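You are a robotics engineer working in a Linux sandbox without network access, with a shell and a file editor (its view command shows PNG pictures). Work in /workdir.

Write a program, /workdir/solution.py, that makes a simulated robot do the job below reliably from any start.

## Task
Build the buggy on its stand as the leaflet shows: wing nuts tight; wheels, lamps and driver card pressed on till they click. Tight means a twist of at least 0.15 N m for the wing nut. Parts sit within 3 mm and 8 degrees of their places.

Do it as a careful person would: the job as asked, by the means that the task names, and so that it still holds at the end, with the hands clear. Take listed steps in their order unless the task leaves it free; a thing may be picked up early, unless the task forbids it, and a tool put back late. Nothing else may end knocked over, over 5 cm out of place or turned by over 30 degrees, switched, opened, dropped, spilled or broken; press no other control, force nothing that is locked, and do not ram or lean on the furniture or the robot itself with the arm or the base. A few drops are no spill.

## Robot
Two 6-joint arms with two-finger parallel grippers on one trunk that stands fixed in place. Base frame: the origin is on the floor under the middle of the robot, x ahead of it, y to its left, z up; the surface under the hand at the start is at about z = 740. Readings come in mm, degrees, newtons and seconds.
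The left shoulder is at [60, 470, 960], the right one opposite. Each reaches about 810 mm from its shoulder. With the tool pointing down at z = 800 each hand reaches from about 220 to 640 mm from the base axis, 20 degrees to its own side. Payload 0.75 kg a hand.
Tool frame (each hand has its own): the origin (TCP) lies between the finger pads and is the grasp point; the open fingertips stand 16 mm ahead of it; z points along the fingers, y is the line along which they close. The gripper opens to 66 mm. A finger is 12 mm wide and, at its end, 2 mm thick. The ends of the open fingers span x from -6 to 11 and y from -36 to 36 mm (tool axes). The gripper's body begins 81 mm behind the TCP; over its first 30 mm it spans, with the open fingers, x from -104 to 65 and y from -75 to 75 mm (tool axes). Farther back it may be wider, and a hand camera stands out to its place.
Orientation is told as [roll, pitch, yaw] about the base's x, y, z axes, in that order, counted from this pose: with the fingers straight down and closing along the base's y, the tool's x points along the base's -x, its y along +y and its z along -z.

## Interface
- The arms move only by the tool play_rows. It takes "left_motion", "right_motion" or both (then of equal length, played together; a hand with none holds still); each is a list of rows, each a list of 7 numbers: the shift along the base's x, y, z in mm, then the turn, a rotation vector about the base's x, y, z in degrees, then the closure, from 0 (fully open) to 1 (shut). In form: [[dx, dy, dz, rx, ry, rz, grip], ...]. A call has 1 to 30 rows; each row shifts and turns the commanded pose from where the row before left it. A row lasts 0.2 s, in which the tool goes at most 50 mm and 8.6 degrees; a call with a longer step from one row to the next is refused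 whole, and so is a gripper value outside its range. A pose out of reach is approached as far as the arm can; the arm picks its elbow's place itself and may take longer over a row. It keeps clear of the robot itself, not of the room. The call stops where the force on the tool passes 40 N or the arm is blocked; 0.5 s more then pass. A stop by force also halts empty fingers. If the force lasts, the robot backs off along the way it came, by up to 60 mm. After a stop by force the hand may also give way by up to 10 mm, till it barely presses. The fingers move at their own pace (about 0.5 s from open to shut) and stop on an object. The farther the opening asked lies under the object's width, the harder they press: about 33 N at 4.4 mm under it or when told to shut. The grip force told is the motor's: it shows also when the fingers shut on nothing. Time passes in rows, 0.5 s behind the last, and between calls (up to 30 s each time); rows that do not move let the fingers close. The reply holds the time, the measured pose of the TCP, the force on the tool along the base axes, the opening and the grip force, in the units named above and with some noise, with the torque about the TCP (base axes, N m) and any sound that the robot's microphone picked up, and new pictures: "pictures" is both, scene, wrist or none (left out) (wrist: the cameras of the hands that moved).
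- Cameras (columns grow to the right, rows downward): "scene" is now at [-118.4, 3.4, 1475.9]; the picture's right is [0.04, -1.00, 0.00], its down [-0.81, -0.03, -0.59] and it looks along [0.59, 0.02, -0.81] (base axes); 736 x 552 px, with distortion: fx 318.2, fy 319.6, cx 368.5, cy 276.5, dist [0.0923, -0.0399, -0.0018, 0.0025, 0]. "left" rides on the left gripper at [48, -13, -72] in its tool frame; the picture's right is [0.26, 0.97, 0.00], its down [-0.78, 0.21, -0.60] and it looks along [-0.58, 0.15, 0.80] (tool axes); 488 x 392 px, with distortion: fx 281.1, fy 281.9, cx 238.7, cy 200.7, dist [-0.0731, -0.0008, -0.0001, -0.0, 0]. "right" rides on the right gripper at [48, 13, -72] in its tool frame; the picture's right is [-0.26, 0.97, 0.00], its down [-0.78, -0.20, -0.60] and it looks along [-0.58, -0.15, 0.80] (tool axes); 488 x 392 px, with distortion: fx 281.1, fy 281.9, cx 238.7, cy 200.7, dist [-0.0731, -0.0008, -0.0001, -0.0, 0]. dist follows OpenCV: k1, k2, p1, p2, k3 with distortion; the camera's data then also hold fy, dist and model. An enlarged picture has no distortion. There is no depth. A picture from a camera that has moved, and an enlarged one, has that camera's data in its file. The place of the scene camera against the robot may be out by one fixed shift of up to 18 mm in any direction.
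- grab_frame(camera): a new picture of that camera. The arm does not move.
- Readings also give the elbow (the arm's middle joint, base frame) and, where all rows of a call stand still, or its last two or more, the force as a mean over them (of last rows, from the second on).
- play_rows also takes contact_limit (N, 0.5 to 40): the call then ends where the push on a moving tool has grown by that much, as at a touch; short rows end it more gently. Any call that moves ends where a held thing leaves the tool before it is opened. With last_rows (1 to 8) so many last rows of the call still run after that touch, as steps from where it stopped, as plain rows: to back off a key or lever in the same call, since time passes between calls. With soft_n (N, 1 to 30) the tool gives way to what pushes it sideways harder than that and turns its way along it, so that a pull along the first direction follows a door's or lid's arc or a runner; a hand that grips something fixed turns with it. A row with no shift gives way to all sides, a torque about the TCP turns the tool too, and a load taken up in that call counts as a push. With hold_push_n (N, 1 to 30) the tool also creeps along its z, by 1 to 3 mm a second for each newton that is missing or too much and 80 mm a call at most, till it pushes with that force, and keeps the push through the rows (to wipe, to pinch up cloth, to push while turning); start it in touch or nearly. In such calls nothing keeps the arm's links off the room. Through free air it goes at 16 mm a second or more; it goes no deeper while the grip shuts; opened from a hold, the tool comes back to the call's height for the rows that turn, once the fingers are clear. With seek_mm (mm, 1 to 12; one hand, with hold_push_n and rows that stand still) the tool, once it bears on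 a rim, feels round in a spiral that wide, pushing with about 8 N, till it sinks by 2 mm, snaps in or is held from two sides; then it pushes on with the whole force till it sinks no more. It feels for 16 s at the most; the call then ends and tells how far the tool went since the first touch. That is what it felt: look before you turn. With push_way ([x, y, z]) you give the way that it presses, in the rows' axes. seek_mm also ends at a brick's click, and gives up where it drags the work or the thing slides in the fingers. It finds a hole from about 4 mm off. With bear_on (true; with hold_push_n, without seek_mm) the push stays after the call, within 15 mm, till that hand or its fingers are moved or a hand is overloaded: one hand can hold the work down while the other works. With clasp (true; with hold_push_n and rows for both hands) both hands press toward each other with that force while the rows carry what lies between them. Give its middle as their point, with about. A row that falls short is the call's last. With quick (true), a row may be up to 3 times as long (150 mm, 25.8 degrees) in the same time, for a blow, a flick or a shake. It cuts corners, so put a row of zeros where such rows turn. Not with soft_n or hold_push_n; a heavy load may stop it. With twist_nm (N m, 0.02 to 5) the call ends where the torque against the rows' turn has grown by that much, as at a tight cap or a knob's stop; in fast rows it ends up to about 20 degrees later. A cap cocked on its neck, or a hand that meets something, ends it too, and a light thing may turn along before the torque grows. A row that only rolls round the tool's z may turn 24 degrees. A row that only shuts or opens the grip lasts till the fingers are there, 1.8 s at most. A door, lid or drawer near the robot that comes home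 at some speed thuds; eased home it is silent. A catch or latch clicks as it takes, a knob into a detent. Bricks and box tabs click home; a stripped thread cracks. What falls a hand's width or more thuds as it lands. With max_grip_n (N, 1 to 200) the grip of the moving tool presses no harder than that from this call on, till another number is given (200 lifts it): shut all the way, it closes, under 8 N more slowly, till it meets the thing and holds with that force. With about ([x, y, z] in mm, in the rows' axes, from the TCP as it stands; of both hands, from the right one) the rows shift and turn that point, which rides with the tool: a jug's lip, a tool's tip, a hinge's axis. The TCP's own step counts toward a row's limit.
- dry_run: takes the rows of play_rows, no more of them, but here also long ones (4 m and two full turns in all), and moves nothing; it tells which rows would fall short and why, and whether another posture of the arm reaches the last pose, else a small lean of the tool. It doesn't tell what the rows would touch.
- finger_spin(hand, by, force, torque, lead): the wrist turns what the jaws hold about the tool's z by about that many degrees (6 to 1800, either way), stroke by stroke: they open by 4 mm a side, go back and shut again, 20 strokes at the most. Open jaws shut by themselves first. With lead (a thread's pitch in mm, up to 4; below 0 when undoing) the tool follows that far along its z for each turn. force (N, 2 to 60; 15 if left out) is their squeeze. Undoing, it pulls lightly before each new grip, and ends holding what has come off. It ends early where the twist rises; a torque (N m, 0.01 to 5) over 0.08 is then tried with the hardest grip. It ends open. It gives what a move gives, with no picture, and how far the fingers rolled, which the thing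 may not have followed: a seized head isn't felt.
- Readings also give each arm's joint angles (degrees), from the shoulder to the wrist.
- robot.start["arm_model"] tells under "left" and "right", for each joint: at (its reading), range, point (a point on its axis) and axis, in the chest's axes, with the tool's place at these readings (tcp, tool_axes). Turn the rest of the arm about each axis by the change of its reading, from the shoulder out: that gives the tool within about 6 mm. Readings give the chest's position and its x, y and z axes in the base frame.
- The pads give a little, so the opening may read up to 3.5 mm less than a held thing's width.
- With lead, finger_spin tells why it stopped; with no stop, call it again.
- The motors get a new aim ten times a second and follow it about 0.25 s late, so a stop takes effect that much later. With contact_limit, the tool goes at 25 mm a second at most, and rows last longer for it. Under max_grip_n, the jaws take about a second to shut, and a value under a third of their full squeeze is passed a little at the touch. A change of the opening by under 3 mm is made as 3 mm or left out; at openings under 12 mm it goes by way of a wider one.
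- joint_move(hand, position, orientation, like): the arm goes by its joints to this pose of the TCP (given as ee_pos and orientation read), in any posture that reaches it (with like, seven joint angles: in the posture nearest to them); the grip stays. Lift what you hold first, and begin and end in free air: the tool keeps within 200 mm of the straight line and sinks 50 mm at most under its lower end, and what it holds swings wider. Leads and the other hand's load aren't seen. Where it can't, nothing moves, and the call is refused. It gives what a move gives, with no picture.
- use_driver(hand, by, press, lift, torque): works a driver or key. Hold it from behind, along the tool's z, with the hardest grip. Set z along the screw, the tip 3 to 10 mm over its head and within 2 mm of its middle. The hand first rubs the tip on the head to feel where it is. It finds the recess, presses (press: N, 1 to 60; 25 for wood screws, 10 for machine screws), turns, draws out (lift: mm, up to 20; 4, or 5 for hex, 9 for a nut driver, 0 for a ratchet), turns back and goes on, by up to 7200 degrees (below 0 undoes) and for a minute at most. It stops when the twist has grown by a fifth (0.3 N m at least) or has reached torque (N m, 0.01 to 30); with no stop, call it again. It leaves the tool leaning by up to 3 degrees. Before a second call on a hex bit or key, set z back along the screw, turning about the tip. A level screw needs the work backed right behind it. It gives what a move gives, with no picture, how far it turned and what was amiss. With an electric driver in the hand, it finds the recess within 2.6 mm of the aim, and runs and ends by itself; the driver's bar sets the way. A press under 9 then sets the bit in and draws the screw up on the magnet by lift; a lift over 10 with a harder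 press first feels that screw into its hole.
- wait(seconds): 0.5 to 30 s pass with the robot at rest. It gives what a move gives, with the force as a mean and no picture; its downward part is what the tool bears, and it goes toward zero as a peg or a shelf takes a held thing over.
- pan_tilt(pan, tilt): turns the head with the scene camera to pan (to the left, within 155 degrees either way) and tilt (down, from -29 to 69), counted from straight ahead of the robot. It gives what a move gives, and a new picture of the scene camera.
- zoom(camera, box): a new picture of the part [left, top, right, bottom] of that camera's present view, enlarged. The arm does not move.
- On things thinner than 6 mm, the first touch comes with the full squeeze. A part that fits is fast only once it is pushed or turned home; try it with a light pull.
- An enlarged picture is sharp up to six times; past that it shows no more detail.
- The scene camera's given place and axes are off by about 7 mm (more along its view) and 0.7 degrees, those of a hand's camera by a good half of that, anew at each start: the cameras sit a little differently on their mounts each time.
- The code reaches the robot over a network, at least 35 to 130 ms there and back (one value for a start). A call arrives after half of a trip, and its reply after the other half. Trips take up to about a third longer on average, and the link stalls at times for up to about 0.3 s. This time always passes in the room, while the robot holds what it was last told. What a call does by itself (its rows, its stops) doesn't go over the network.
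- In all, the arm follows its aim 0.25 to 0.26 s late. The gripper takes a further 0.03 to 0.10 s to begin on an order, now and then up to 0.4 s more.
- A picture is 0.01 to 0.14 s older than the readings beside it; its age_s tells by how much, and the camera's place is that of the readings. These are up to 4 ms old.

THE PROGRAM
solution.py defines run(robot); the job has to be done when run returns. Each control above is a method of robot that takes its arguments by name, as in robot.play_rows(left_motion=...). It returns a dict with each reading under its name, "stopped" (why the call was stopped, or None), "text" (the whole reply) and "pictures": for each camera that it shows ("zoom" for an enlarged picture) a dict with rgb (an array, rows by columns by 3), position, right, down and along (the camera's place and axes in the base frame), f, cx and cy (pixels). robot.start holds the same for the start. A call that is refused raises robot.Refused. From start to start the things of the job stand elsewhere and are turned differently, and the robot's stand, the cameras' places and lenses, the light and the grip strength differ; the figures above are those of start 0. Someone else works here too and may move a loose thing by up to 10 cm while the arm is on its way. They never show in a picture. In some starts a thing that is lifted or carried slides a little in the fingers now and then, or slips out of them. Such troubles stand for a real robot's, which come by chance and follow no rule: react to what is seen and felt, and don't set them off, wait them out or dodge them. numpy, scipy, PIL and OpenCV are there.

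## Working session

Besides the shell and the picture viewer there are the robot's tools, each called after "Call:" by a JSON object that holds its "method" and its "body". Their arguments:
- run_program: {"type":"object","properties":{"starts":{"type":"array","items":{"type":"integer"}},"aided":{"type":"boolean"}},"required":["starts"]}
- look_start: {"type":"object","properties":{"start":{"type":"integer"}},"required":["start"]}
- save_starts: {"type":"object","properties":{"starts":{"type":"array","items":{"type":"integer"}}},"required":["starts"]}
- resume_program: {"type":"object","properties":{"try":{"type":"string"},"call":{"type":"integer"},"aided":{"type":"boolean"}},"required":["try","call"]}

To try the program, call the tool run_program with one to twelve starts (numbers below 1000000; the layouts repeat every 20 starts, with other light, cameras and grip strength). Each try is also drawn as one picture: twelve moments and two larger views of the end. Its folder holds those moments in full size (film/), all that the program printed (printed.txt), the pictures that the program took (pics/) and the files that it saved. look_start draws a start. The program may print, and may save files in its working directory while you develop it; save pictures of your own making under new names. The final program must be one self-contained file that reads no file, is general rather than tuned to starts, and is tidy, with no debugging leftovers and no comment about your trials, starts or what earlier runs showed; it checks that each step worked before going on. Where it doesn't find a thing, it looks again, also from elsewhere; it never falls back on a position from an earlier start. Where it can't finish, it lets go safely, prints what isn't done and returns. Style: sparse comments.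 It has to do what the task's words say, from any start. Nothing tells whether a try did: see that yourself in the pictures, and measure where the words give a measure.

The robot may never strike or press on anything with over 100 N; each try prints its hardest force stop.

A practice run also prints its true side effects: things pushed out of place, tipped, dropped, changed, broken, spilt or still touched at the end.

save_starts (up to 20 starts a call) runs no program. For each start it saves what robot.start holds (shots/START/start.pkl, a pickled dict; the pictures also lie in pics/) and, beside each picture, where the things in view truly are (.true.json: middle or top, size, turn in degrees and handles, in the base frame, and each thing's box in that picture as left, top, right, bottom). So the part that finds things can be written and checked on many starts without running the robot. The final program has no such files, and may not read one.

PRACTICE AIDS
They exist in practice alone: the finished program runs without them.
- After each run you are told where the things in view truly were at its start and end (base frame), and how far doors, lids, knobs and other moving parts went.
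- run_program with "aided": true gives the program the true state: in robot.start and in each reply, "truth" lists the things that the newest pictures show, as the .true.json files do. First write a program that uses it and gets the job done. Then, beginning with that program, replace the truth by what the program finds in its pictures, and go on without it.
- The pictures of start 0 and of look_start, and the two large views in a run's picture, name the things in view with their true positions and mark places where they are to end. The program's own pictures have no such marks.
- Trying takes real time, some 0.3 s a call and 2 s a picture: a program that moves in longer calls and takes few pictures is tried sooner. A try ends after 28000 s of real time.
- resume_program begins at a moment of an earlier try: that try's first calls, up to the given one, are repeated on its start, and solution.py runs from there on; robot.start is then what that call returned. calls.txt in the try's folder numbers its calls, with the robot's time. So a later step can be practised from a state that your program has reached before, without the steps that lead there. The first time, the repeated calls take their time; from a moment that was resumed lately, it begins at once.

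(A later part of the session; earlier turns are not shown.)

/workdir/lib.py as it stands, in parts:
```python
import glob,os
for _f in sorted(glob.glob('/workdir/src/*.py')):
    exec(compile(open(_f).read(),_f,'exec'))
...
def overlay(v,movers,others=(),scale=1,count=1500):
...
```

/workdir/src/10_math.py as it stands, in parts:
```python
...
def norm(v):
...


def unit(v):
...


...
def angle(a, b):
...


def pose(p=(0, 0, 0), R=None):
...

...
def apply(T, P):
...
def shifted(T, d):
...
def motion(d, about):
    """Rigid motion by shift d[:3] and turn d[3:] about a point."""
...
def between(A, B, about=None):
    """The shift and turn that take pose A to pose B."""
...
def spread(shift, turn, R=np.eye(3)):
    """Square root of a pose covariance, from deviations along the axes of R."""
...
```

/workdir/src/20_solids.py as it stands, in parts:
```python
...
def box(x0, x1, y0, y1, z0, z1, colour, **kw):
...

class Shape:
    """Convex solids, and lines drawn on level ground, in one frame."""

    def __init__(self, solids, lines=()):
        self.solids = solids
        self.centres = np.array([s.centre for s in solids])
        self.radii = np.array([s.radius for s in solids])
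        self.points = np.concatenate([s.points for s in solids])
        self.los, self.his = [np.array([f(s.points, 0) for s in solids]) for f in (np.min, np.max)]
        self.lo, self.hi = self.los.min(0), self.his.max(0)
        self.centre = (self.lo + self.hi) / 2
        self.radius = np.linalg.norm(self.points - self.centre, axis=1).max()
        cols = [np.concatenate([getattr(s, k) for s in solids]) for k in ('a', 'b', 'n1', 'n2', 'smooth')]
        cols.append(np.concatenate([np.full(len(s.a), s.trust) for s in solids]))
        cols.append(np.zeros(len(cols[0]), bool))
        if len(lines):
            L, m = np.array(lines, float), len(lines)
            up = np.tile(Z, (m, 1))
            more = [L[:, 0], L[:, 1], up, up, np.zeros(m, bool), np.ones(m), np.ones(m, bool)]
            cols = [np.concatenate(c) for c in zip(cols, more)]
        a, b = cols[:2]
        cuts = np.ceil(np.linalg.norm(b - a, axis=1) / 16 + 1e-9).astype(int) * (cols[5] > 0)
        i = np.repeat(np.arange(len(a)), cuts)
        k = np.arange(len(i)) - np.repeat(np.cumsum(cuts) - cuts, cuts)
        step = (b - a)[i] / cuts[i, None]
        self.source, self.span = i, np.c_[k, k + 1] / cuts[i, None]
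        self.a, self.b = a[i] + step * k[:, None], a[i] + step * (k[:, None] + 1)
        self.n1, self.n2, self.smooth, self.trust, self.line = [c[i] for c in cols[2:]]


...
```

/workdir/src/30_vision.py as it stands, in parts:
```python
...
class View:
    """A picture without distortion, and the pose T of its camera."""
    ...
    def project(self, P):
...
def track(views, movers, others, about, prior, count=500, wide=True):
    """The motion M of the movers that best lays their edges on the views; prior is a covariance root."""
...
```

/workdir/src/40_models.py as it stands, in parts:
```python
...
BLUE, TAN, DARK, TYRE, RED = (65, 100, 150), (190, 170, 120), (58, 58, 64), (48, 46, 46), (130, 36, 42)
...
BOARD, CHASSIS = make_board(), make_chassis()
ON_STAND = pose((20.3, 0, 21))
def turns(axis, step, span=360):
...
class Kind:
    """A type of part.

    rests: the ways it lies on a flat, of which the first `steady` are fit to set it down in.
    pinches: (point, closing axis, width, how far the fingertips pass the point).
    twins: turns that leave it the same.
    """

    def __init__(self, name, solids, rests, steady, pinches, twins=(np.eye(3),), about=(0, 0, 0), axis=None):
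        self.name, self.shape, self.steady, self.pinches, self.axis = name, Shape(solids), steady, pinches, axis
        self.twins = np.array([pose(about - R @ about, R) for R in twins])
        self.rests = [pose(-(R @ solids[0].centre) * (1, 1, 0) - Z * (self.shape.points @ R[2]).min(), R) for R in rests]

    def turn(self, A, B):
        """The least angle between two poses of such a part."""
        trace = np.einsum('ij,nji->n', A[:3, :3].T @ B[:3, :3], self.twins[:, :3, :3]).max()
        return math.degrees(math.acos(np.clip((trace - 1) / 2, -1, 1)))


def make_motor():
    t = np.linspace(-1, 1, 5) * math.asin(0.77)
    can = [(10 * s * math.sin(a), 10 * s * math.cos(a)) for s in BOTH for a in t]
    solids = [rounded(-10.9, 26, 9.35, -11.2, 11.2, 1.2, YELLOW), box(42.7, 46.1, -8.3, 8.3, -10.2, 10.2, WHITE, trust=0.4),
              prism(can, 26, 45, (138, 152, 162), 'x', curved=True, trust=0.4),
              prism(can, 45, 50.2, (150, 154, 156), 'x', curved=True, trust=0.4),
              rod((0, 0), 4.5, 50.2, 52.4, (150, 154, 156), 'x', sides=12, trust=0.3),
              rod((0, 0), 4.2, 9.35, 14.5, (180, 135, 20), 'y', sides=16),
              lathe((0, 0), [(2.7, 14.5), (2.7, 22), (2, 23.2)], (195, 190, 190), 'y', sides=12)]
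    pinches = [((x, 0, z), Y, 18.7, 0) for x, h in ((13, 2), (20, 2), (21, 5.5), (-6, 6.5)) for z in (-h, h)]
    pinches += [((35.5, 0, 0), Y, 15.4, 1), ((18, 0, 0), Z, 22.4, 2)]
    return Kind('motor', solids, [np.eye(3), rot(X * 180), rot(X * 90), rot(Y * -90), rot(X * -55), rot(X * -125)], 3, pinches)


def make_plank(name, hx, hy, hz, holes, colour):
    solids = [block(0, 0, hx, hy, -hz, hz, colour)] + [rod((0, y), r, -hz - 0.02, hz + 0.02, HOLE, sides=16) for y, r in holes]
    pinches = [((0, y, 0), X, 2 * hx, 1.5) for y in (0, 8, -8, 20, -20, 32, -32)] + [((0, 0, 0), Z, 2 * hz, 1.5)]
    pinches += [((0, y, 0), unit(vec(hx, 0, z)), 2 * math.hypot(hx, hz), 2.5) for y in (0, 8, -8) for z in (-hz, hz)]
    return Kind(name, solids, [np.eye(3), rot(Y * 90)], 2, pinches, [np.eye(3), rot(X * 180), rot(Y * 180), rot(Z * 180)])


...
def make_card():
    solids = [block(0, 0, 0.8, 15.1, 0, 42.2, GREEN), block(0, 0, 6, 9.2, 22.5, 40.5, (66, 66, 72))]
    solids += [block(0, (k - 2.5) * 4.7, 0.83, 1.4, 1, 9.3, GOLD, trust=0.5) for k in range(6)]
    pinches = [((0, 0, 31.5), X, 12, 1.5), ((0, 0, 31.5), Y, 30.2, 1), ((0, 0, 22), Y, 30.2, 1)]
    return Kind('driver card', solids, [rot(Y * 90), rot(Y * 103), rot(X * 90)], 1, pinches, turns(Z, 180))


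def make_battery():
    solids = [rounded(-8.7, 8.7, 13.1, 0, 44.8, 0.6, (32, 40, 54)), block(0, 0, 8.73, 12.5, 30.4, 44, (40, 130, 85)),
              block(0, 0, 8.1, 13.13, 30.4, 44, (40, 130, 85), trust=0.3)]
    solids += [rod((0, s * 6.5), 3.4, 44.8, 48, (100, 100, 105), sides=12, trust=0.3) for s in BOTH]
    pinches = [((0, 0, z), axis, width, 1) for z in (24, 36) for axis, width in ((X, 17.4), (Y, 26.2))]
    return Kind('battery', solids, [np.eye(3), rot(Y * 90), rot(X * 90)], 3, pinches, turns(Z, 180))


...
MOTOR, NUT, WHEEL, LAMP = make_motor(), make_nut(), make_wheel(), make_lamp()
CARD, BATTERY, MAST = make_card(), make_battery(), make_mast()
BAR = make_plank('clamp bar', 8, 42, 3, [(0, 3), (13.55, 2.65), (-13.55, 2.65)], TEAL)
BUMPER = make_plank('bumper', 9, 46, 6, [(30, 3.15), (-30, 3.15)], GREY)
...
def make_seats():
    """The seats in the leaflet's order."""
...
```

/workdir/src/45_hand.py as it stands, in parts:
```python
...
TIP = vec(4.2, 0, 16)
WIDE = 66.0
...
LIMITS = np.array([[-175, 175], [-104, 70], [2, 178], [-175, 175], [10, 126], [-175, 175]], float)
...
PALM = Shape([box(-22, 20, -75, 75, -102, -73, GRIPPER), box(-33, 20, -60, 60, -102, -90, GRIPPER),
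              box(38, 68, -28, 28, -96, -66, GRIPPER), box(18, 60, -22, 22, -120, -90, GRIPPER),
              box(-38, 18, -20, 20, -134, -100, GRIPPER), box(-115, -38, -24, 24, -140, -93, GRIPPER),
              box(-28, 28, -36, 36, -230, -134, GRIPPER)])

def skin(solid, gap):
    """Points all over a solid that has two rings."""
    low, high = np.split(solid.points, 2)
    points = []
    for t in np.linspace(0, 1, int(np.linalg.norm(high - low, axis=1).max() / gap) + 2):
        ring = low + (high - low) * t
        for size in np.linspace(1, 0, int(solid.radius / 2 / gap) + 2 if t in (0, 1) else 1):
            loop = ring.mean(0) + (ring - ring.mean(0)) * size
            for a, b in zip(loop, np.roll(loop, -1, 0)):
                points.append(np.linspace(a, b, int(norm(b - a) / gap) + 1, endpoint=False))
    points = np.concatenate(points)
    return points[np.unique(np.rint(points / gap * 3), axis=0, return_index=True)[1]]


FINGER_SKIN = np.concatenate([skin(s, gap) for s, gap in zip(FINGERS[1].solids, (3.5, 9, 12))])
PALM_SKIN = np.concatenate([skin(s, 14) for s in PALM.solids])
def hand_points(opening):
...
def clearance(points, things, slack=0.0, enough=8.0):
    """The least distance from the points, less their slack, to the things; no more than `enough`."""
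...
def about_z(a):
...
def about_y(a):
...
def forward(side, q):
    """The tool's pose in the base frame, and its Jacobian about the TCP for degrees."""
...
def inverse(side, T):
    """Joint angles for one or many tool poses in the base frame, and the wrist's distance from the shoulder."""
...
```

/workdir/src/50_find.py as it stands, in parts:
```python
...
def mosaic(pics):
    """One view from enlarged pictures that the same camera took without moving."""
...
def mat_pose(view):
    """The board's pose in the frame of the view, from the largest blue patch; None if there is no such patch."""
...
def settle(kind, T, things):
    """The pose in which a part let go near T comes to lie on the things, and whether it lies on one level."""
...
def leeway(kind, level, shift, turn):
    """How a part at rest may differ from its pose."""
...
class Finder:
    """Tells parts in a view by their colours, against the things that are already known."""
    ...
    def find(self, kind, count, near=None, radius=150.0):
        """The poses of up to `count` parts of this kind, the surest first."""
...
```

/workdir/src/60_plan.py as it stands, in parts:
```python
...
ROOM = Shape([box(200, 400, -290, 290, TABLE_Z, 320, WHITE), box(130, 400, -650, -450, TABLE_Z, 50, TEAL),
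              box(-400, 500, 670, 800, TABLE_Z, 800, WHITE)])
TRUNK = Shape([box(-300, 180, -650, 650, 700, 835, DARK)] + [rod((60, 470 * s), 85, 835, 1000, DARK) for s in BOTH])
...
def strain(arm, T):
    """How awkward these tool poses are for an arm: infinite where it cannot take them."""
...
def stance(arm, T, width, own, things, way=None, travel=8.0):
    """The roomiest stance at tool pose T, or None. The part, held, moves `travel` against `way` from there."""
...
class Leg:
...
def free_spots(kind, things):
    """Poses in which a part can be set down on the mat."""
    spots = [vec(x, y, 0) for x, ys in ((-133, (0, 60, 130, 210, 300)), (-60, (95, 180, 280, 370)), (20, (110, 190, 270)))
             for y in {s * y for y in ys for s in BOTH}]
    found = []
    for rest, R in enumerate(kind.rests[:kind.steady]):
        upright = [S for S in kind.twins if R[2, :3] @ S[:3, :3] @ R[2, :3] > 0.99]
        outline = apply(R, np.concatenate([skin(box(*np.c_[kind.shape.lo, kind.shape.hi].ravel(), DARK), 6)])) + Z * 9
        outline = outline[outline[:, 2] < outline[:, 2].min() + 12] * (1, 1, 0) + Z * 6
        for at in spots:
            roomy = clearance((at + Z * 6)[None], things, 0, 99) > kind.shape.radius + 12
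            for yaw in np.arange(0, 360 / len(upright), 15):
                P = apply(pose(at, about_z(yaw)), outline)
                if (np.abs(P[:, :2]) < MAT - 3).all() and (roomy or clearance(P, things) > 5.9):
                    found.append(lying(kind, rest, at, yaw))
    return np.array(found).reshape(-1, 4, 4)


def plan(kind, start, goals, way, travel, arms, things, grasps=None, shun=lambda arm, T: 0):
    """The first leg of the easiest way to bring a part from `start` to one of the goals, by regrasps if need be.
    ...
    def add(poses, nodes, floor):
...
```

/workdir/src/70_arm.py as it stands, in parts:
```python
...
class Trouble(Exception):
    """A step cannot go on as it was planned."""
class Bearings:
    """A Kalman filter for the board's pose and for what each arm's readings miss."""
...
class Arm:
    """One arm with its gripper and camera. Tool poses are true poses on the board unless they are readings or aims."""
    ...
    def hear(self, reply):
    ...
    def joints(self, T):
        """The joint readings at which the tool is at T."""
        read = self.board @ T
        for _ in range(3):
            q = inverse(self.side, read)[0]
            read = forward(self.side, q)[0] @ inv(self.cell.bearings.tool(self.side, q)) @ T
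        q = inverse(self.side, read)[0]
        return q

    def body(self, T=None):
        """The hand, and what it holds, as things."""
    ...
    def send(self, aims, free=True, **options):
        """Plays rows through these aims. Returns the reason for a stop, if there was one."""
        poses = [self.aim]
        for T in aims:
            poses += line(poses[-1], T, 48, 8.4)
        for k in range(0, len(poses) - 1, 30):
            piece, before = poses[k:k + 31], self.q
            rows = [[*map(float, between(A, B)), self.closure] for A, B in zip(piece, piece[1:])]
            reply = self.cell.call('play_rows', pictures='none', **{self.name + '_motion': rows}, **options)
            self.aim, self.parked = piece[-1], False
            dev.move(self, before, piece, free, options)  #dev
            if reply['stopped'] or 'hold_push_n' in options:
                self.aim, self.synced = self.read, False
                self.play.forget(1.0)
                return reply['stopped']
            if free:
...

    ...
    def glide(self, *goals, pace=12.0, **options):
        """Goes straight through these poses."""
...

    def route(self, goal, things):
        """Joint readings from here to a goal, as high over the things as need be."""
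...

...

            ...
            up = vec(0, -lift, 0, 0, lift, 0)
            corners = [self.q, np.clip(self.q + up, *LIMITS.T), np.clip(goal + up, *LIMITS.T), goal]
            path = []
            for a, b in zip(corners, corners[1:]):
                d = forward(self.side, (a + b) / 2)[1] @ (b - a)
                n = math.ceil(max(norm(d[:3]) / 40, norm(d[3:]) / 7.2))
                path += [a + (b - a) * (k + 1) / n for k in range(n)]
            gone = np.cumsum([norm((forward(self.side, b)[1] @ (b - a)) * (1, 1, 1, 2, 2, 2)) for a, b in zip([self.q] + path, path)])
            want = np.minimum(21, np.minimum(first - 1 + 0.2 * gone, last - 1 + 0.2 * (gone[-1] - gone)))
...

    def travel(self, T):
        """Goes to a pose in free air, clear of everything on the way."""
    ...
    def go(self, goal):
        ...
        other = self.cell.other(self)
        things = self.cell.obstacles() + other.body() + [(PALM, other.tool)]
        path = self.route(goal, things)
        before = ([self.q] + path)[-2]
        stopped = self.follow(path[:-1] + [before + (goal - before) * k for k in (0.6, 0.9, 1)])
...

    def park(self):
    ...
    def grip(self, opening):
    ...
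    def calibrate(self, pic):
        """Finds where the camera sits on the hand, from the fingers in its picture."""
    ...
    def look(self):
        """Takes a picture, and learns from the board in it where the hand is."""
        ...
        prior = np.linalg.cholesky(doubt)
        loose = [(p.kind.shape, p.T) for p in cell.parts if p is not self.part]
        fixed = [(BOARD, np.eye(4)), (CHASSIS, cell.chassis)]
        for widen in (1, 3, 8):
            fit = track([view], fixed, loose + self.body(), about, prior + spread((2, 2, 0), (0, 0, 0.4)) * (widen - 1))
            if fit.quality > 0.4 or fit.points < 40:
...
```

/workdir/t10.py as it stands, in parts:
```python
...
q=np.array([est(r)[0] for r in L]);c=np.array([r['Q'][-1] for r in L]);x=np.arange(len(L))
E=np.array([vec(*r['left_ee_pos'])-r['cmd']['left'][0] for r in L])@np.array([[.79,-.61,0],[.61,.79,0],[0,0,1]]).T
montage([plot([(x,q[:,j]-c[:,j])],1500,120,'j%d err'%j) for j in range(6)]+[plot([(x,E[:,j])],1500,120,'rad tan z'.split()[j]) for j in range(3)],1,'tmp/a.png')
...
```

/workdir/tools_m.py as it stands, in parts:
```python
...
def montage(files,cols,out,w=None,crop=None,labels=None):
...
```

```bash
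cd /workdir && cat > src/75_cell.py <<'EOF'
# ---------------------------------------------------------------- the workplace

KINDS = [MOTOR, WHEEL, BAR, CARD, LAMP, MAST, BATTERY, BUMPER, NUT]


class Part:
    def __init__(self, kind, T):
        self.kind, self.T, self.seat, self.failures = kind, T, None, []


class Cell:
    """The robot, and what is known of the things before it."""

    def __init__(self, robot):
        self.robot, self.bearings, self.chassis = robot, None, ON_STAND
        self.parts, self.seats = [], make_seats()
        self.arms = [Arm(self, 'left', 1), Arm(self, 'right', -1)]
        for arm in self.arms:
            arm.hear(robot.start)
            arm.calibrate(robot.start['pictures'][arm.name])

    def call(self, name, **args):
        try:
            reply = getattr(self.robot, name)(**args)
        except self.robot.Refused as refusal:
            dev.count(None)  #dev
            raise Trouble(f'{name} was refused: {refusal}')
        dev.count(reply)  #dev
        if 'left_ee_pos' in reply:
            self.reply = reply
            for arm in self.arms:
                arm.hear(reply)
        return reply

    def other(self, arm):
        return self.arms[arm is self.arms[0]]

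    def fixed(self):
        return [(BOARD, np.eye(4)), (CHASSIS, self.chassis)]

    def things(self, but=None):
        held = [but] + [arm.part for arm in self.arms]
        return self.fixed() + [(p.kind.shape, p.T) for p in self.parts if p not in held]

    def obstacles(self, but=None):
        return self.things(but) + [(ROOM, np.eye(4)), (TRUNK, inv(self.bearings.board()))]

    def loose(self, kind):
        return [p for p in self.parts if p.kind is kind and not p.seat]

    def overview(self):
        """A sharp view of the whole board from the head, with both arms out of the way."""
        for arm in self.arms:
            if not arm.parked:
                arm.park()
        for pan, tilt in ((3, 48), (-8, 42), (12, 54)):
            pic = self.call('pan_tilt', pan=pan, tilt=tilt)['pictures']['scene']
            whole = View(pic)
            board = mat_pose(whole)
            if board is not None:
                break
        else:
            raise Trouble('the mat is not to be seen')
        uv = whole.project(apply(board, [(x, y, z) for x, z in ((-225, -9), (215, 90)) for y in (-560, 580)]))[0]
        lo, hi = np.maximum(uv.min(0), 0), np.minimum(uv.max(0), (whole.w, whole.h))
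        size = vec(4 / 3, 1) * max(hi[1] - lo[1], (hi[0] - lo[0]) / 3.8)
        boxes = [np.r_[x, lo[1], x + size[0], min(lo[1] + size[1], whole.h)] for x in np.linspace(lo[0], hi[0] - size[0], 3)]
        view = mosaic([self.call('zoom', camera='scene', box=[int(n) for n in b])['pictures']['zoom'] for b in boxes])
        camera, view.T = view.T, inv(board) @ view.T
        for prior in (spread(6, (0.8, 0.8, 0.6)), spread(2, 0.3)):
            view.T = inv(track([view], self.fixed(), [], vec(0, 0, 0), prior, 900).M) @ view.T
        self.bearings = self.bearings or Bearings(camera @ inv(view.T))
        return view

    def survey(self):
        """Finds the loose parts anew."""
        view = self.overview()
        self.parts = [p for p in self.parts if p.seat]
        finder = Finder(view, self.things())
        for kind in KINDS:
            wanted = sum(s.kind is kind and not s.part for s in self.seats)
            found = finder.find(kind, wanted) if wanted else []
            if 0 < len(found) < wanted:
                found += finder.find(kind, wanted - len(found))
            self.parts += [Part(kind, T) for T in found]
        dev.snap(view, self.things()[2:], self.fixed(), 'survey')  #dev

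    def vantage(self, arm, point, far):
        """An easy tool pose from which the hand's camera sees a point at that distance, and its cost."""
        towards = point - inv(arm.board)[:3] @ vec(60, 470 * arm.side, 960, 1)
        bearing, sight = math.atan2(towards[1], towards[0]) / RAD, unit(TIP + Z * 25 - arm.mount[:3, 3])
        found = []
        for yaw in (bearing, bearing - 45, bearing + 45):
            for lean in (0, 15, 30, 45, 60):
                for roll in (0, 45, -45, 90, -90, 160):
                    R = about_z(yaw) @ about_y(-lean) @ DOWN @ about_z(roll)
                    T = pose(point - R @ (arm.mount[:3, 3] + sight * far), R)
                    found.append((float(strain(arm, T)) + norm(between(arm.tool, T)[3:]) / 150, len(found), T))
        for cost, _, T in sorted(found):
            if np.isfinite(cost) and clearance(apply(T, hand_points(WIDE)), self.obstacles(), 0, 20) > 15:
                return T, cost
        return None, np.inf

    def orient(self, arm):
        """Lets an arm find its bearings by the chassis."""
        for far in (260, 200, 320):
            T = self.vantage(arm, apply(self.chassis, vec(-40, 0, 0)), far)[0]
            if T is not None:
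                arm.travel(T)
                if arm.look().sure and arm.look().sure:
                    return
        raise Trouble(f'the {arm.name} hand does not see the chassis')
EOF
cat > src/80_skills.py <<'EOF'
# ---------------------------------------------------------------- skills

def follow_part(cell, arm, view, part, shift, turn):
    """Refines the pose of a part that lies free. Returns how well it fits."""
    kind, around = part.kind, cell.things(part)
    level = settle(kind, part.T, around)[1]
    fit = track([view], [(kind.shape, part.T)], around + arm.body(), apply(part.T, kind.shape.centre),
                leeway(kind, level, shift, turn), 300)
    dev.note('part', kind.name, between(part.T, fit.M @ part.T), fit.quality, fit.points)  #dev
    dev.snap(view, [(kind.shape, fit.M @ part.T)], around + arm.body(), 'part')  #dev
    if fit.quality > 0.4 and fit.points > 20:
        part.T = fit.M @ part.T
        return True
    return False


def follow_load(cell, arm, view, shift=1.0, turn=3.0):
    """Refines the pose of the part in the hand. Returns whether it is seen there."""
    kind, tool = arm.part.kind, arm.tool
    prior = spread((shift, 0.3 * shift, shift), (0.3 * turn, turn, 0.3 * turn), tool[:3, :3])
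    around = cell.things() + arm.body()[:2]
    fit = track([view], [(kind.shape, arm.load)], around, apply(tool, TIP), prior, 300)
    dev.note('load', between(np.eye(4), inv(tool) @ fit.M @ tool, TIP), fit.quality, fit.points)  #dev
    if fit.quality > 0.4 and fit.points > 20:
        arm.grasp = inv(fit.M @ arm.load) @ tool
        return True
    return False


def follow_chassis(cell, arm, view, about):
    """The chassis has a little play on its stand."""
    around = [t for t in cell.things() if t[0] is not CHASSIS] + arm.body()
    fit = track([view], [(CHASSIS, cell.chassis)], around, about, spread((0.5, 0.5, 0.25), (0.15, 0.15, 0.25)), 400, False)
    dev.note('chassis', between(ON_STAND, fit.M @ cell.chassis, about), fit.quality, fit.points)  #dev
    return fit.M @ cell.chassis if fit.quality > 0.3 else cell.chassis


def goals_of(cell, seat):
    return [shifted(cell.chassis @ seat.T, -seat.way * seat.drop)]


def make_plan(cell, part, seat, arm=None):
    def shun(arm, T):
        return sum(6 for a, U in part.failures if a is arm and norm(between(T, U) * (1, 1, 1, 0.3, 0.3, 0.3)) < 8)

    arms = [arm, cell.other(arm)] if arm else cell.arms
    return plan(part.kind, part.T, goals_of(cell, seat), seat.way, seat.travel - seat.drop, arms, cell.obstacles(part),
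                (arm.grasp, arm.width) if arm else None, shun)


def settle_at(arm, T, points, way, tolerance, tries=4):
    for _ in range(tries):
        off = apply(T @ inv(arm.tool), points) - points
        along = off @ way
        if np.linalg.norm(off - np.outer(along, way), axis=1).max() < tolerance and abs(along).max() < 1.5 * tolerance:
            return True
        stopped = arm.nudge(T, points, way)
        if stopped:
            raise Trouble(stopped)
    return False


def pick(cell, part, seat):
    """Takes a part in the way that suits its seat. Returns the arm that holds it."""
    leg = make_plan(cell, part, seat)
    for _ in range(4):
        if leg is None:
            raise Trouble(f'there is no way to take the {part.kind.name}')
        arm, take = leg.arm, leg.take
        dev.note('leg', seat.name, arm.name, leg.cost, leg.last, 'lean', angle(take.T[:3, 2], -Z), 'open', take.opening, take.back)  #dev
        arm.closure = 1 - take.opening / WIDE
        over = shifted(take.T, take.back * 28 + Z * 8)
        if norm(between(arm.tool, over)) > 12:
            arm.travel(over)
        if not follow_part(cell, arm, arm.look(), part, 3, 8):
            raise Trouble(f'the {part.kind.name} is not where it was')
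        leg = make_plan(cell, part, seat)
        if leg and leg.arm is arm and norm(between(take.T, leg.take.T)) < 14:
            break
    take, grasp = leg.take, inv(part.T) @ leg.take.T
    arm.closure = 1 - take.opening / WIDE
    arm.glide(shifted(take.T, take.back * 22), shifted(take.T, take.back * 9))
    if not follow_part(cell, arm, arm.look(), part, 1.2, 3):
        raise Trouble(f'the {part.kind.name} is not where it was')
    T = part.T @ grasp
    arm.glide(T, pace=5)
    settle_at(arm, T, apply(T, TIP)[None], take.back, 1.0)
    dev.note('pinch off', between(T, arm.tool))  #dev
    off = apply(inv(T), apply(arm.tool, TIP)) - TIP
    arm.grip(0)
    dev.note('width', arm.opening, leg.width)  #dev
    if not leg.width - 4.5 < arm.opening < leg.width + 2.5:
        arm.grip(take.opening)
        arm.glide(shifted(arm.tool, take.back * 30))
        raise Trouble(f'the {part.kind.name} was not caught')
    arm.part, arm.width, arm.grasp = part, leg.width, grasp @ pose(off * (1, 0, 1))
    arm.glide(shifted(arm.tool, Z * 30), pace=8)
    view = arm.look()
    follow_load(cell, arm, view, 1.5, 4)
    dev.snap(view, arm.body()[2:], cell.things() + arm.body()[:2], 'held')  #dev
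    return arm


def let_go(arm, stance):
    part = arm.part
    part.T = arm.load
    arm.grip(stance.opening)
    arm.part = None
    arm.glide(shifted(arm.tool, stance.back * 8), shifted(arm.tool, stance.back * 30), pace=8)


def set_down(cell, arm, leg):
    part, to = arm.part, leg.to
    arm.travel(shifted(to, Z * 22) @ arm.grasp)
    follow_load(cell, arm, arm.look())
    arm.glide(shifted(to, Z * 6) @ arm.grasp, shifted(to, Z * -0.5) @ arm.grasp, pace=5)
    let_go(arm, leg.leave)
    part.T = settle(part.kind, part.T, cell.things(part))[0]
    follow_part(cell, arm, arm.look(), part, 2, 5)


def nearest_goal(kind, goal, T):
    """The pose nearest to T in which a part is at its goal."""
    best = max(goal @ kind.twins, key=lambda U: np.trace(U[:3, :3].T @ T[:3, :3]))
    if kind.axis is not None:
        axis = best[:3, :3] @ kind.axis
        best = motion(np.r_[0, 0, 0, axis * (between(best, T)[3:] @ axis)], best[:3, 3]) @ best
    return best


def insert(cell, arm, seat, leg):
    part, kind, way = arm.part, arm.part.kind, seat.way
    goal = leg.to
    inward = goal[:3, :3].T @ way
    keys = vec(*kind.keys) + inward * (kind.shape.points @ inward).max()

    def measure():
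        nonlocal goal
        view = arm.look()
        follow_load(cell, arm, view)
        chassis = follow_chassis(cell, arm, view, goal[:3, 3])
        goal = nearest_goal(kind, chassis @ seat.T, arm.load)
        dev.snap(view, arm.body()[2:] + [(CHASSIS, chassis)], [t for t in cell.things() if t[0] is not CHASSIS] + arm.body()[:2], 'ins')  #dev
        return state('seen')

    def state(tag=''):
        off = apply(arm.load, keys) - apply(goal, keys)
        out = -off @ way
        dev.note('  ', tag, 'aside', (off + np.outer(out, way)).ravel(), 'out', out - seat.travel, 'turn', between(goal, arm.load)[3:], 'F', arm.force)  #dev
        return np.linalg.norm(off + np.outer(out, way), axis=1).max(), out

    def at(out):
        return shifted(goal, -way * out) @ arm.grasp

    def nudge(out):
        arm.nudge(at(out), apply(arm.load, keys), way)
        return state('nudge')

    arm.travel(shifted(shifted(goal, -way * (seat.travel - seat.drop + 8)), Z * 16) @ arm.grasp)
    measure()
    for attempt in range(6):
        arm.glide(at(seat.travel + 7), at(seat.travel + 3), pace=5)
        aside, out = measure()
        if norm(between(goal, arm.load)[3:]) > 1.2:
            arm.glide(at(seat.travel + 3))
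            aside, out = measure()
        for _ in range(6):
            if aside < 0.6 and out.max() < seat.travel + 3:
                break
            aside, out = nudge(seat.travel + 1.5)
        nudge(seat.travel - 3)
        aside, out = measure()
        if out.max() < seat.travel - 1.2:
            break
    else:
        raise Trouble(f'the {seat.name} does not go in')
    arm.glide(at(seat.drop - 2), pace=4)
    measure()
    let_go(arm, leg.leave)
    view = arm.look()
    fit = track([view], [(kind.shape, goal)], cell.things(part) + arm.body(), goal[:3, 3], spread(1.5, 2), 300)
    part.T = fit.M @ goal
    dev.note('PLACED', seat.name, between(goal, part.T), fit.quality)  #dev
    dev.snap(view, [(kind.shape, part.T)], cell.things(part) + arm.body(), 'placed')  #dev
    part.seat, seat.part = seat, part


def mount(cell, seat):
    goal = cell.chassis @ seat.T
    part = min(cell.loose(seat.kind), key=lambda p: norm(p.T[:3, 3] - goal[:3, 3]))
    for _ in range(4):
        arm = pick(cell, part, seat)
        leg = make_plan(cell, part, seat, arm)
        if leg is None:
            raise Trouble('no way on')
        if leg.last:
            return insert(cell, arm, seat, leg)
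        set_down(cell, arm, leg)
EOF
cat > src/90_main.py <<'EOF'
# ---------------------------------------------------------------- the job

def run(robot):
    cell = dev.resume(robot, globals())  #dev
    if cell is None:  #dev
        cell = Cell(robot)
        cell.survey()
        for arm in cell.arms[::-1]:
            cell.orient(arm)
        dev.checkpoint(cell, 'start')  #dev
    for seat in cell.seats[:dev.UPTO]:
        if not seat.part:
            mount(cell, seat)
            dev.checkpoint(cell, seat.name)  #dev
EOF
cat > dev.py <<'EOF'
import os,pickle,time,json,atexit
import numpy as np,cv2
CFG=json.load(open('/workdir/cfg.json'))
UPTO=CFG.get('upto',99)
G=None; N=0; T=0; T0=time.time(); MOVES=[]; SN=0; LIVE=False
def fmt(a):
    if isinstance(a,(float,np.floating)): return '%.2f'%a
    if isinstance(a,np.ndarray): return '['+' '.join('%.1f'%x for x in a.ravel())+']'
    return str(a)
def note(*a):
    line='%d %.0fs '%(N,T)+' '.join(map(fmt,a))
    if LIVE: open('log.txt','a').write(line+'\n')
    else: print(line)
def count(r):
    global N,T
    N+=1
    if r and 'time' in r:
        T=r['time']
        if r.get('stopped'): note('STOP',r['stopped'][:200])
        s=[v for k,v in r.items() if 'sound' in k or 'hear' in k or 'micro' in k]
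        if s: note('SOUND',s)
        for k in r:
            if k not in KEYS: KEYS.add(k); note('key',k,str(r[k])[:80]) if N>3 else 0
KEYS=set()
def move(arm,before,piece,free,opt):
    pickle.dump(dict(n=N,side=arm.side,before=before,aims=np.array(piece),after=arm.q,free=free,opt=opt,lead=arm.play.lead.copy(),band=arm.play.band.copy(),held=bool(arm.part),F=arm.force,M=arm.moment),open('moves.pkl','ab'))
def snap(v,movers,others,tag):
    if not LIVE or not CFG.get('snap',1): return
    os.makedirs('dbg',exist_ok=True)
    pickle.dump(dict(T=v.T,movers=[(name(s),T) for s,T in movers],others=[(name(s),T) for s,T in others],f=v.f,c=v.c,png=cv2.imencode('.jpg',v.rgb[...,::-1],[1,97])[1]),open('dbg/%04d_%s.pkl'%(N,tag),'wb'))
def name(s):
    for k,o in G.items():
        if o is s: return k
        if getattr(o,'shape',None) is s and hasattr(o,'pinches'): return k+'.shape'
    for k in (1,-1):
        if G['FINGERS'][k] is s: return 'FINGERS[%d]'%k
class P(pickle.Pickler):
    def persistent_id(s,o):
        if o is s.robot: return 'robot'
        if isinstance(o,type) or type(o).__name__ in('Kind','Shape'):
            for k,v in G.items():
                if v is o and (not isinstance(o,type) or o.__module__==G['Cell'].__module__): return k
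class U(pickle.Unpickler):
    def persistent_load(s,k): return s.robot if k=='robot' else G[k]
def checkpoint(cell,tag):
    r,cell.reply=cell.reply,None
    with open('ck_%d.pkl'%N,'wb') as f:
        p=P(f); p.robot=cell.robot; p.dump((cell,N))
    cell.reply=r
    note('CHECKPOINT',tag,'real %.0f'%(time.time()-T0))
def load(path,robot,g):
    global G; G=g
    u=U(open(path,'rb')); u.robot=robot
    cell,n=u.load()
    fresh=g['make_seats']()
    for s,f in zip(cell.seats,fresh):
        for k,v in f.__dict__.items():
            if k!='part': setattr(s,k,v)
    return cell,n
def resume(robot,g):
    global G,N,LIVE,T,T0; G=g; LIVE=True; N=0; T0=time.time()
    if robot.start['time']<0.01: return None
    cell,N=load('/workdir/runs/'+CFG['resume'],robot,g); cell.reply=robot.start
    if 'left_ee_pos' in robot.start:
        for a in cell.arms: a.hear(robot.start)
    return cell
EOF
cat > build.py <<'EOF'
import glob,sys,json,re
final='final' in sys.argv
cfg={}
for a in sys.argv[1:]:
    if '=' in a:
        k,v=a.split('=',1); cfg[k]=int(v) if v.lstrip('-').isdigit() else v
json.dump(cfg,open('/workdir/cfg.json','w'))
src='\n\n'.join(open(f).read() for f in sorted(glob.glob('/workdir/src/*.py')))
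if final:
    src=''.join(l for l in src.splitlines(True) if not l.rstrip().endswith('#dev'))
    assert 'dev.' not in src
else:
    src="import sys; sys.path.insert(0,'/workdir'); import dev\n"+src
    if 'exp' in cfg: src+='\n'+open('/workdir/'+cfg['exp']).read()
open('/workdir/solution.py','w').write(src); compile(src,'solution.py','exec'); print('built',cfg,len(src.splitlines()))
EOF
python - <<'EOF'
p='/workdir/src/40_models.py'; s=open(p).read()
s=s.replace("""    def __init__(self, name, solids, rests, steady, pinches, twins=(np.eye(3),), about=(0, 0, 0), axis=None):
        self.name, self.shape, self.steady, self.pinches, self.axis = name, Shape(solids), steady, pinches, axis
        self.twins = np.array([pose(about - R @ about, R) for R in twins])
""","""    def __init__(self, name, solids, rests, steady, pinches, twins=(np.eye(3),), axis=None, keys=((0, 0, 0),)):
        self.name, self.shape, self.steady, self.pinches, self.axis = name, Shape(solids), steady, pinches, axis
        self.twins, self.keys = np.array([pose(R=R) for R in twins]), vec(*keys)
        self.outline = skin(box(*np.c_[self.shape.lo, self.shape.hi].ravel(), DARK), 6)
""")
s=s.replace("    twins: turns that leave it the same.\n","    twins: turns that leave it the same.\n    keys: the points that have to line up with its seat.\n")
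s=s.replace("rot(X * -125)], 3, pinches)","rot(X * -125)], 3, pinches,\n                keys=[(-10, 0, 0), (46, 0, 0)])")
s=s.replace("[np.eye(3), rot(X * 180), rot(Y * 180), rot(Z * 180)])","[np.eye(3), rot(X * 180), rot(Y * 180), rot(Z * 180)],\n                keys=[(0, y, 0) for y, _ in holes[-2:]])")
s=s.replace("rot(X * 90)], 1, pinches, turns(Z, 180))","rot(X * 90)], 1, pinches, turns(Z, 180),\n                keys=[(0, 15, 0), (0, -15, 0)])")
s=s.replace("rot(X * 90)], 3, pinches, turns(Z, 180))","rot(X * 90)], 3, pinches, turns(Z, 180),\n                keys=[(0, 13, 0), (0, -13, 0)])")
open(p,'w').write(s)
p='/workdir/src/45_hand.py'; s=open(p).read()
i=s.index('def skin'); j=s.index('FINGER_SKIN =')
sk=s[i:j]; s=s[:i].rstrip('\n')+'\n'+s[j:]; open(p,'w').write(s)
p='/workdir/src/20_solids.py'; s=open(p).read()
s=s.replace('class Shape:',sk+'class Shape:'); open(p,'w').write(s)
p='/workdir/src/60_plan.py'; s=open(p).read()
s=s.replace("apply(R, np.concatenate([skin(box(*np.c_[kind.shape.lo, kind.shape.hi].ravel(), DARK), 6)])) + Z * 9","apply(R, kind.outline)")
open(p,'w').write(s)
p='/workdir/src/70_arm.py'; s=open(p).read()
s=s.replace("""        things = self.cell.obstacles() + other.body() + [(PALM, other.tool)]
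        path = self.route(goal, things)
""","""        if self.cell.bearings:
            path = self.route(goal, self.cell.obstacles() + other.body() + [(PALM, other.tool)])
        else:
            path = self.steps([self.q, goal])
""")
s=s.replace("""            corners = [self.q, np.clip(self.q + up, *LIMITS.T), np.clip(goal + up, *LIMITS.T), goal]
            path = []
            for a, b in zip(corners, corners[1:]):
                d = forward(self.side, (a + b) / 2)[1] @ (b - a)
                n = math.ceil(max(norm(d[:3]) / 40, norm(d[3:]) / 7.2))
                path += [a + (b - a) * (k + 1) / n for k in range(n)]
""","""            path = self.steps([self.q, np.clip(self.q + up, *LIMITS.T), np.clip(goal + up, *LIMITS.T), goal])
""")
s=s.replace("""    def route(self""","""    def steps(self, corners):
        path = []
        for a, b in zip(corners, corners[1:]):
            d = forward(self.side, (a + b) / 2)[1] @ (b - a)
            n = math.ceil(max(norm(d[:3]) / 40, norm(d[3:]) / 7.2, 1e-6))
            path += [a + (b - a) * (k + 1) / n for k in range(n)]
        return path

    def route(self""")
s=s.replace("""        q = inverse(self.side, read)[0]
        return q
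""","""        return inverse(self.side, read)[0]
""")
s=s.replace("        fixed = [(BOARD, np.eye(4)), (CHASSIS, cell.chassis)]\n","").replace("track([view], fixed, loose + self.body()","track([view], cell.fixed(), cell.things()[2:] + self.body()").replace("        loose = [(p.kind.shape, p.T) for p in cell.parts if p is not self.part]\n","")
open(p,'w').write(s)
p='/workdir/lib.py'; s=open(p).read()
s=s.replace("import glob,os\n","import glob,os,sys\nsys.path.insert(0,'/workdir')\nimport dev\n")
s+='''
def loadsnap(f):
    d=pickle.load(open(f,'rb'))
    v=View(dict(rgb=cv2.imdecode(d['png'],1)[...,::-1],f=d['f'],cx=d['c'][0],cy=d['c'][1]),d['T'])
    return v,[(eval(n),T) for n,T in d['movers']],[(eval(n),T) for n,T in d['others']]
'''
open(p,'w').write(s)
EOF
cat > show.py <<'EOF'
# show.py RUNDIR first last [tagfilter] [cols] [width] [raw]
from lib import *
d=glob.glob('/workdir/runs/'+sys.argv[1]+'*')[0]; a,b=int(sys.argv[2]),int(sys.argv[3]); tag=sys.argv[4] if len(sys.argv)>4 else ''
fs=[f for f in sorted(glob.glob(d+'/dbg/*.pkl')) if a<=int(os.path.basename(f)[:4])<=b and any(t in os.path.basename(f) for t in tag.split(','))]
w=int(sys.argv[6]) if len(sys.argv)>6 else 488; ims=[]
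for f in fs:
    v,m,o=loadsnap(f); ims.append(overlay(v,m if 'raw' not in sys.argv else m[:1],o,scale=w/v.w,count=700) if 'raw' not in sys.argv else cv2.resize(v.rgb[...,::-1],None,fx=w/v.w,fy=w/v.w,interpolation=cv2.INTER_CUBIC))
montage(ims,int(sys.argv[5]) if len(sys.argv)>5 else 4,'/workdir/tmp/a.png',labels=[os.path.basename(f)[:-4] for f in fs]); print(len(ims))
EOF
python build.py upto=6 && python -c "import lib"
```

```text
built {'upto': 6} 1766
```

Call:
{"method": "run_program", "body": {"starts": [0]}}

```text
start 0: the program crashed; ended at 360 s after 294 calls; force stops 0; side effects: none; picture: runs/015_start0/film.png
truly, at the start (base frame, mm): yellow drive motor middle [405.0, 282.0, 760.0], turned 0.0 degrees; yellow drive motor middle [534.0, 282.0, 760.0], turned -180.0 degrees; yellow drive motor middle [406.0, -182.0, 760.0], turned 0.0 degrees; yellow drive motor middle [535.0, -182.0, 760.0], turned -180.0 degrees; teal clamp bar middle [457.0, 390.0, 760.0], turned -90.0 degrees; teal clamp bar middle [509.0, 390.0, 760.0], turned -90.0 degrees; grey bumper middle [562.0, 460.0, 755.0], turned -123.0 degrees; block battery middle [489.0, -230.0, 773.0], turned 120.0 degrees; flag mast middle [580.0, -303.0, 801.0], turned -90.0 degrees; red wheel middle [363.0, 184.0, 775.0], turned 0.0 degrees; red wheel middle [453.0, 184.0, 775.0], turned -180.0 degrees; red wheel middle [364.0, -84.0, 775.0], turned 0.0 degrees; red wheel middle [454.0, -84.0, 775.0], turned -180.0 degrees; wing nut middle [355.0, 415.0, 755.0], turned 162.0 degrees; amber lamp middle [254.0, -290.0, 747.0], turned 82.0 degrees; wing nut middle [409.0, 351.0, 755.0], turned -34.0 degrees
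truly, at the end (base frame, mm): yellow drive motor middle [444.0, 90.0, 781.0], turned 0.0 degrees; yellow drive motor middle [527.0, 89.0, 781.0], turned 180.0 degrees; yellow drive motor middle [444.0, 11.0, 781.0], turned 0.0 degrees; yellow drive motor middle [527.0, 9.0, 781.0], turned -180.0 degrees; teal clamp bar middle [457.0, 390.0, 760.0], turned -90.0 degrees; teal clamp bar middle [540.0, 50.0, 795.0], turned -90.0 degrees; grey bumper middle [562.0, 460.0, 755.0], turned -123.0 degrees; block battery middle [489.0, -230.0, 773.0], turned 120.0 degrees; flag mast middle [580.0, -303.0, 801.0], turned -90.0 degrees; red wheel middle [363.0, 184.0, 775.0], turned 0.0 degrees; red wheel middle [453.0, 184.0, 775.0], turned -180.0 degrees; red wheel middle [364.0, -84.0, 775.0], turned 0.0 degrees; red wheel middle [454.0, -84.0, 775.0], turned -180.0 degrees; wing nut middle [355.0, 415.0, 755.0], turned 162.0 degrees; amber lamp middle [254.0, -290.0, 747.0], turned 82.0 degrees; wing nut middle [409.0, 351.0, 755.0], turned -34.0 degrees
Traceback (most recent call last):
  File "solution.py", line 1765, in run
    mount(cell, seat)
    ~~~~~^^^^^^^^^^^^
  File "solution.py", line 1744, in mount
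    arm = pick(cell, part, seat)
  File "solution.py", line 1647, in pick
    raise Trouble(f'the {part.kind.name} was not caught')
<run_path>.Trouble: the clamp bar was not caught
```

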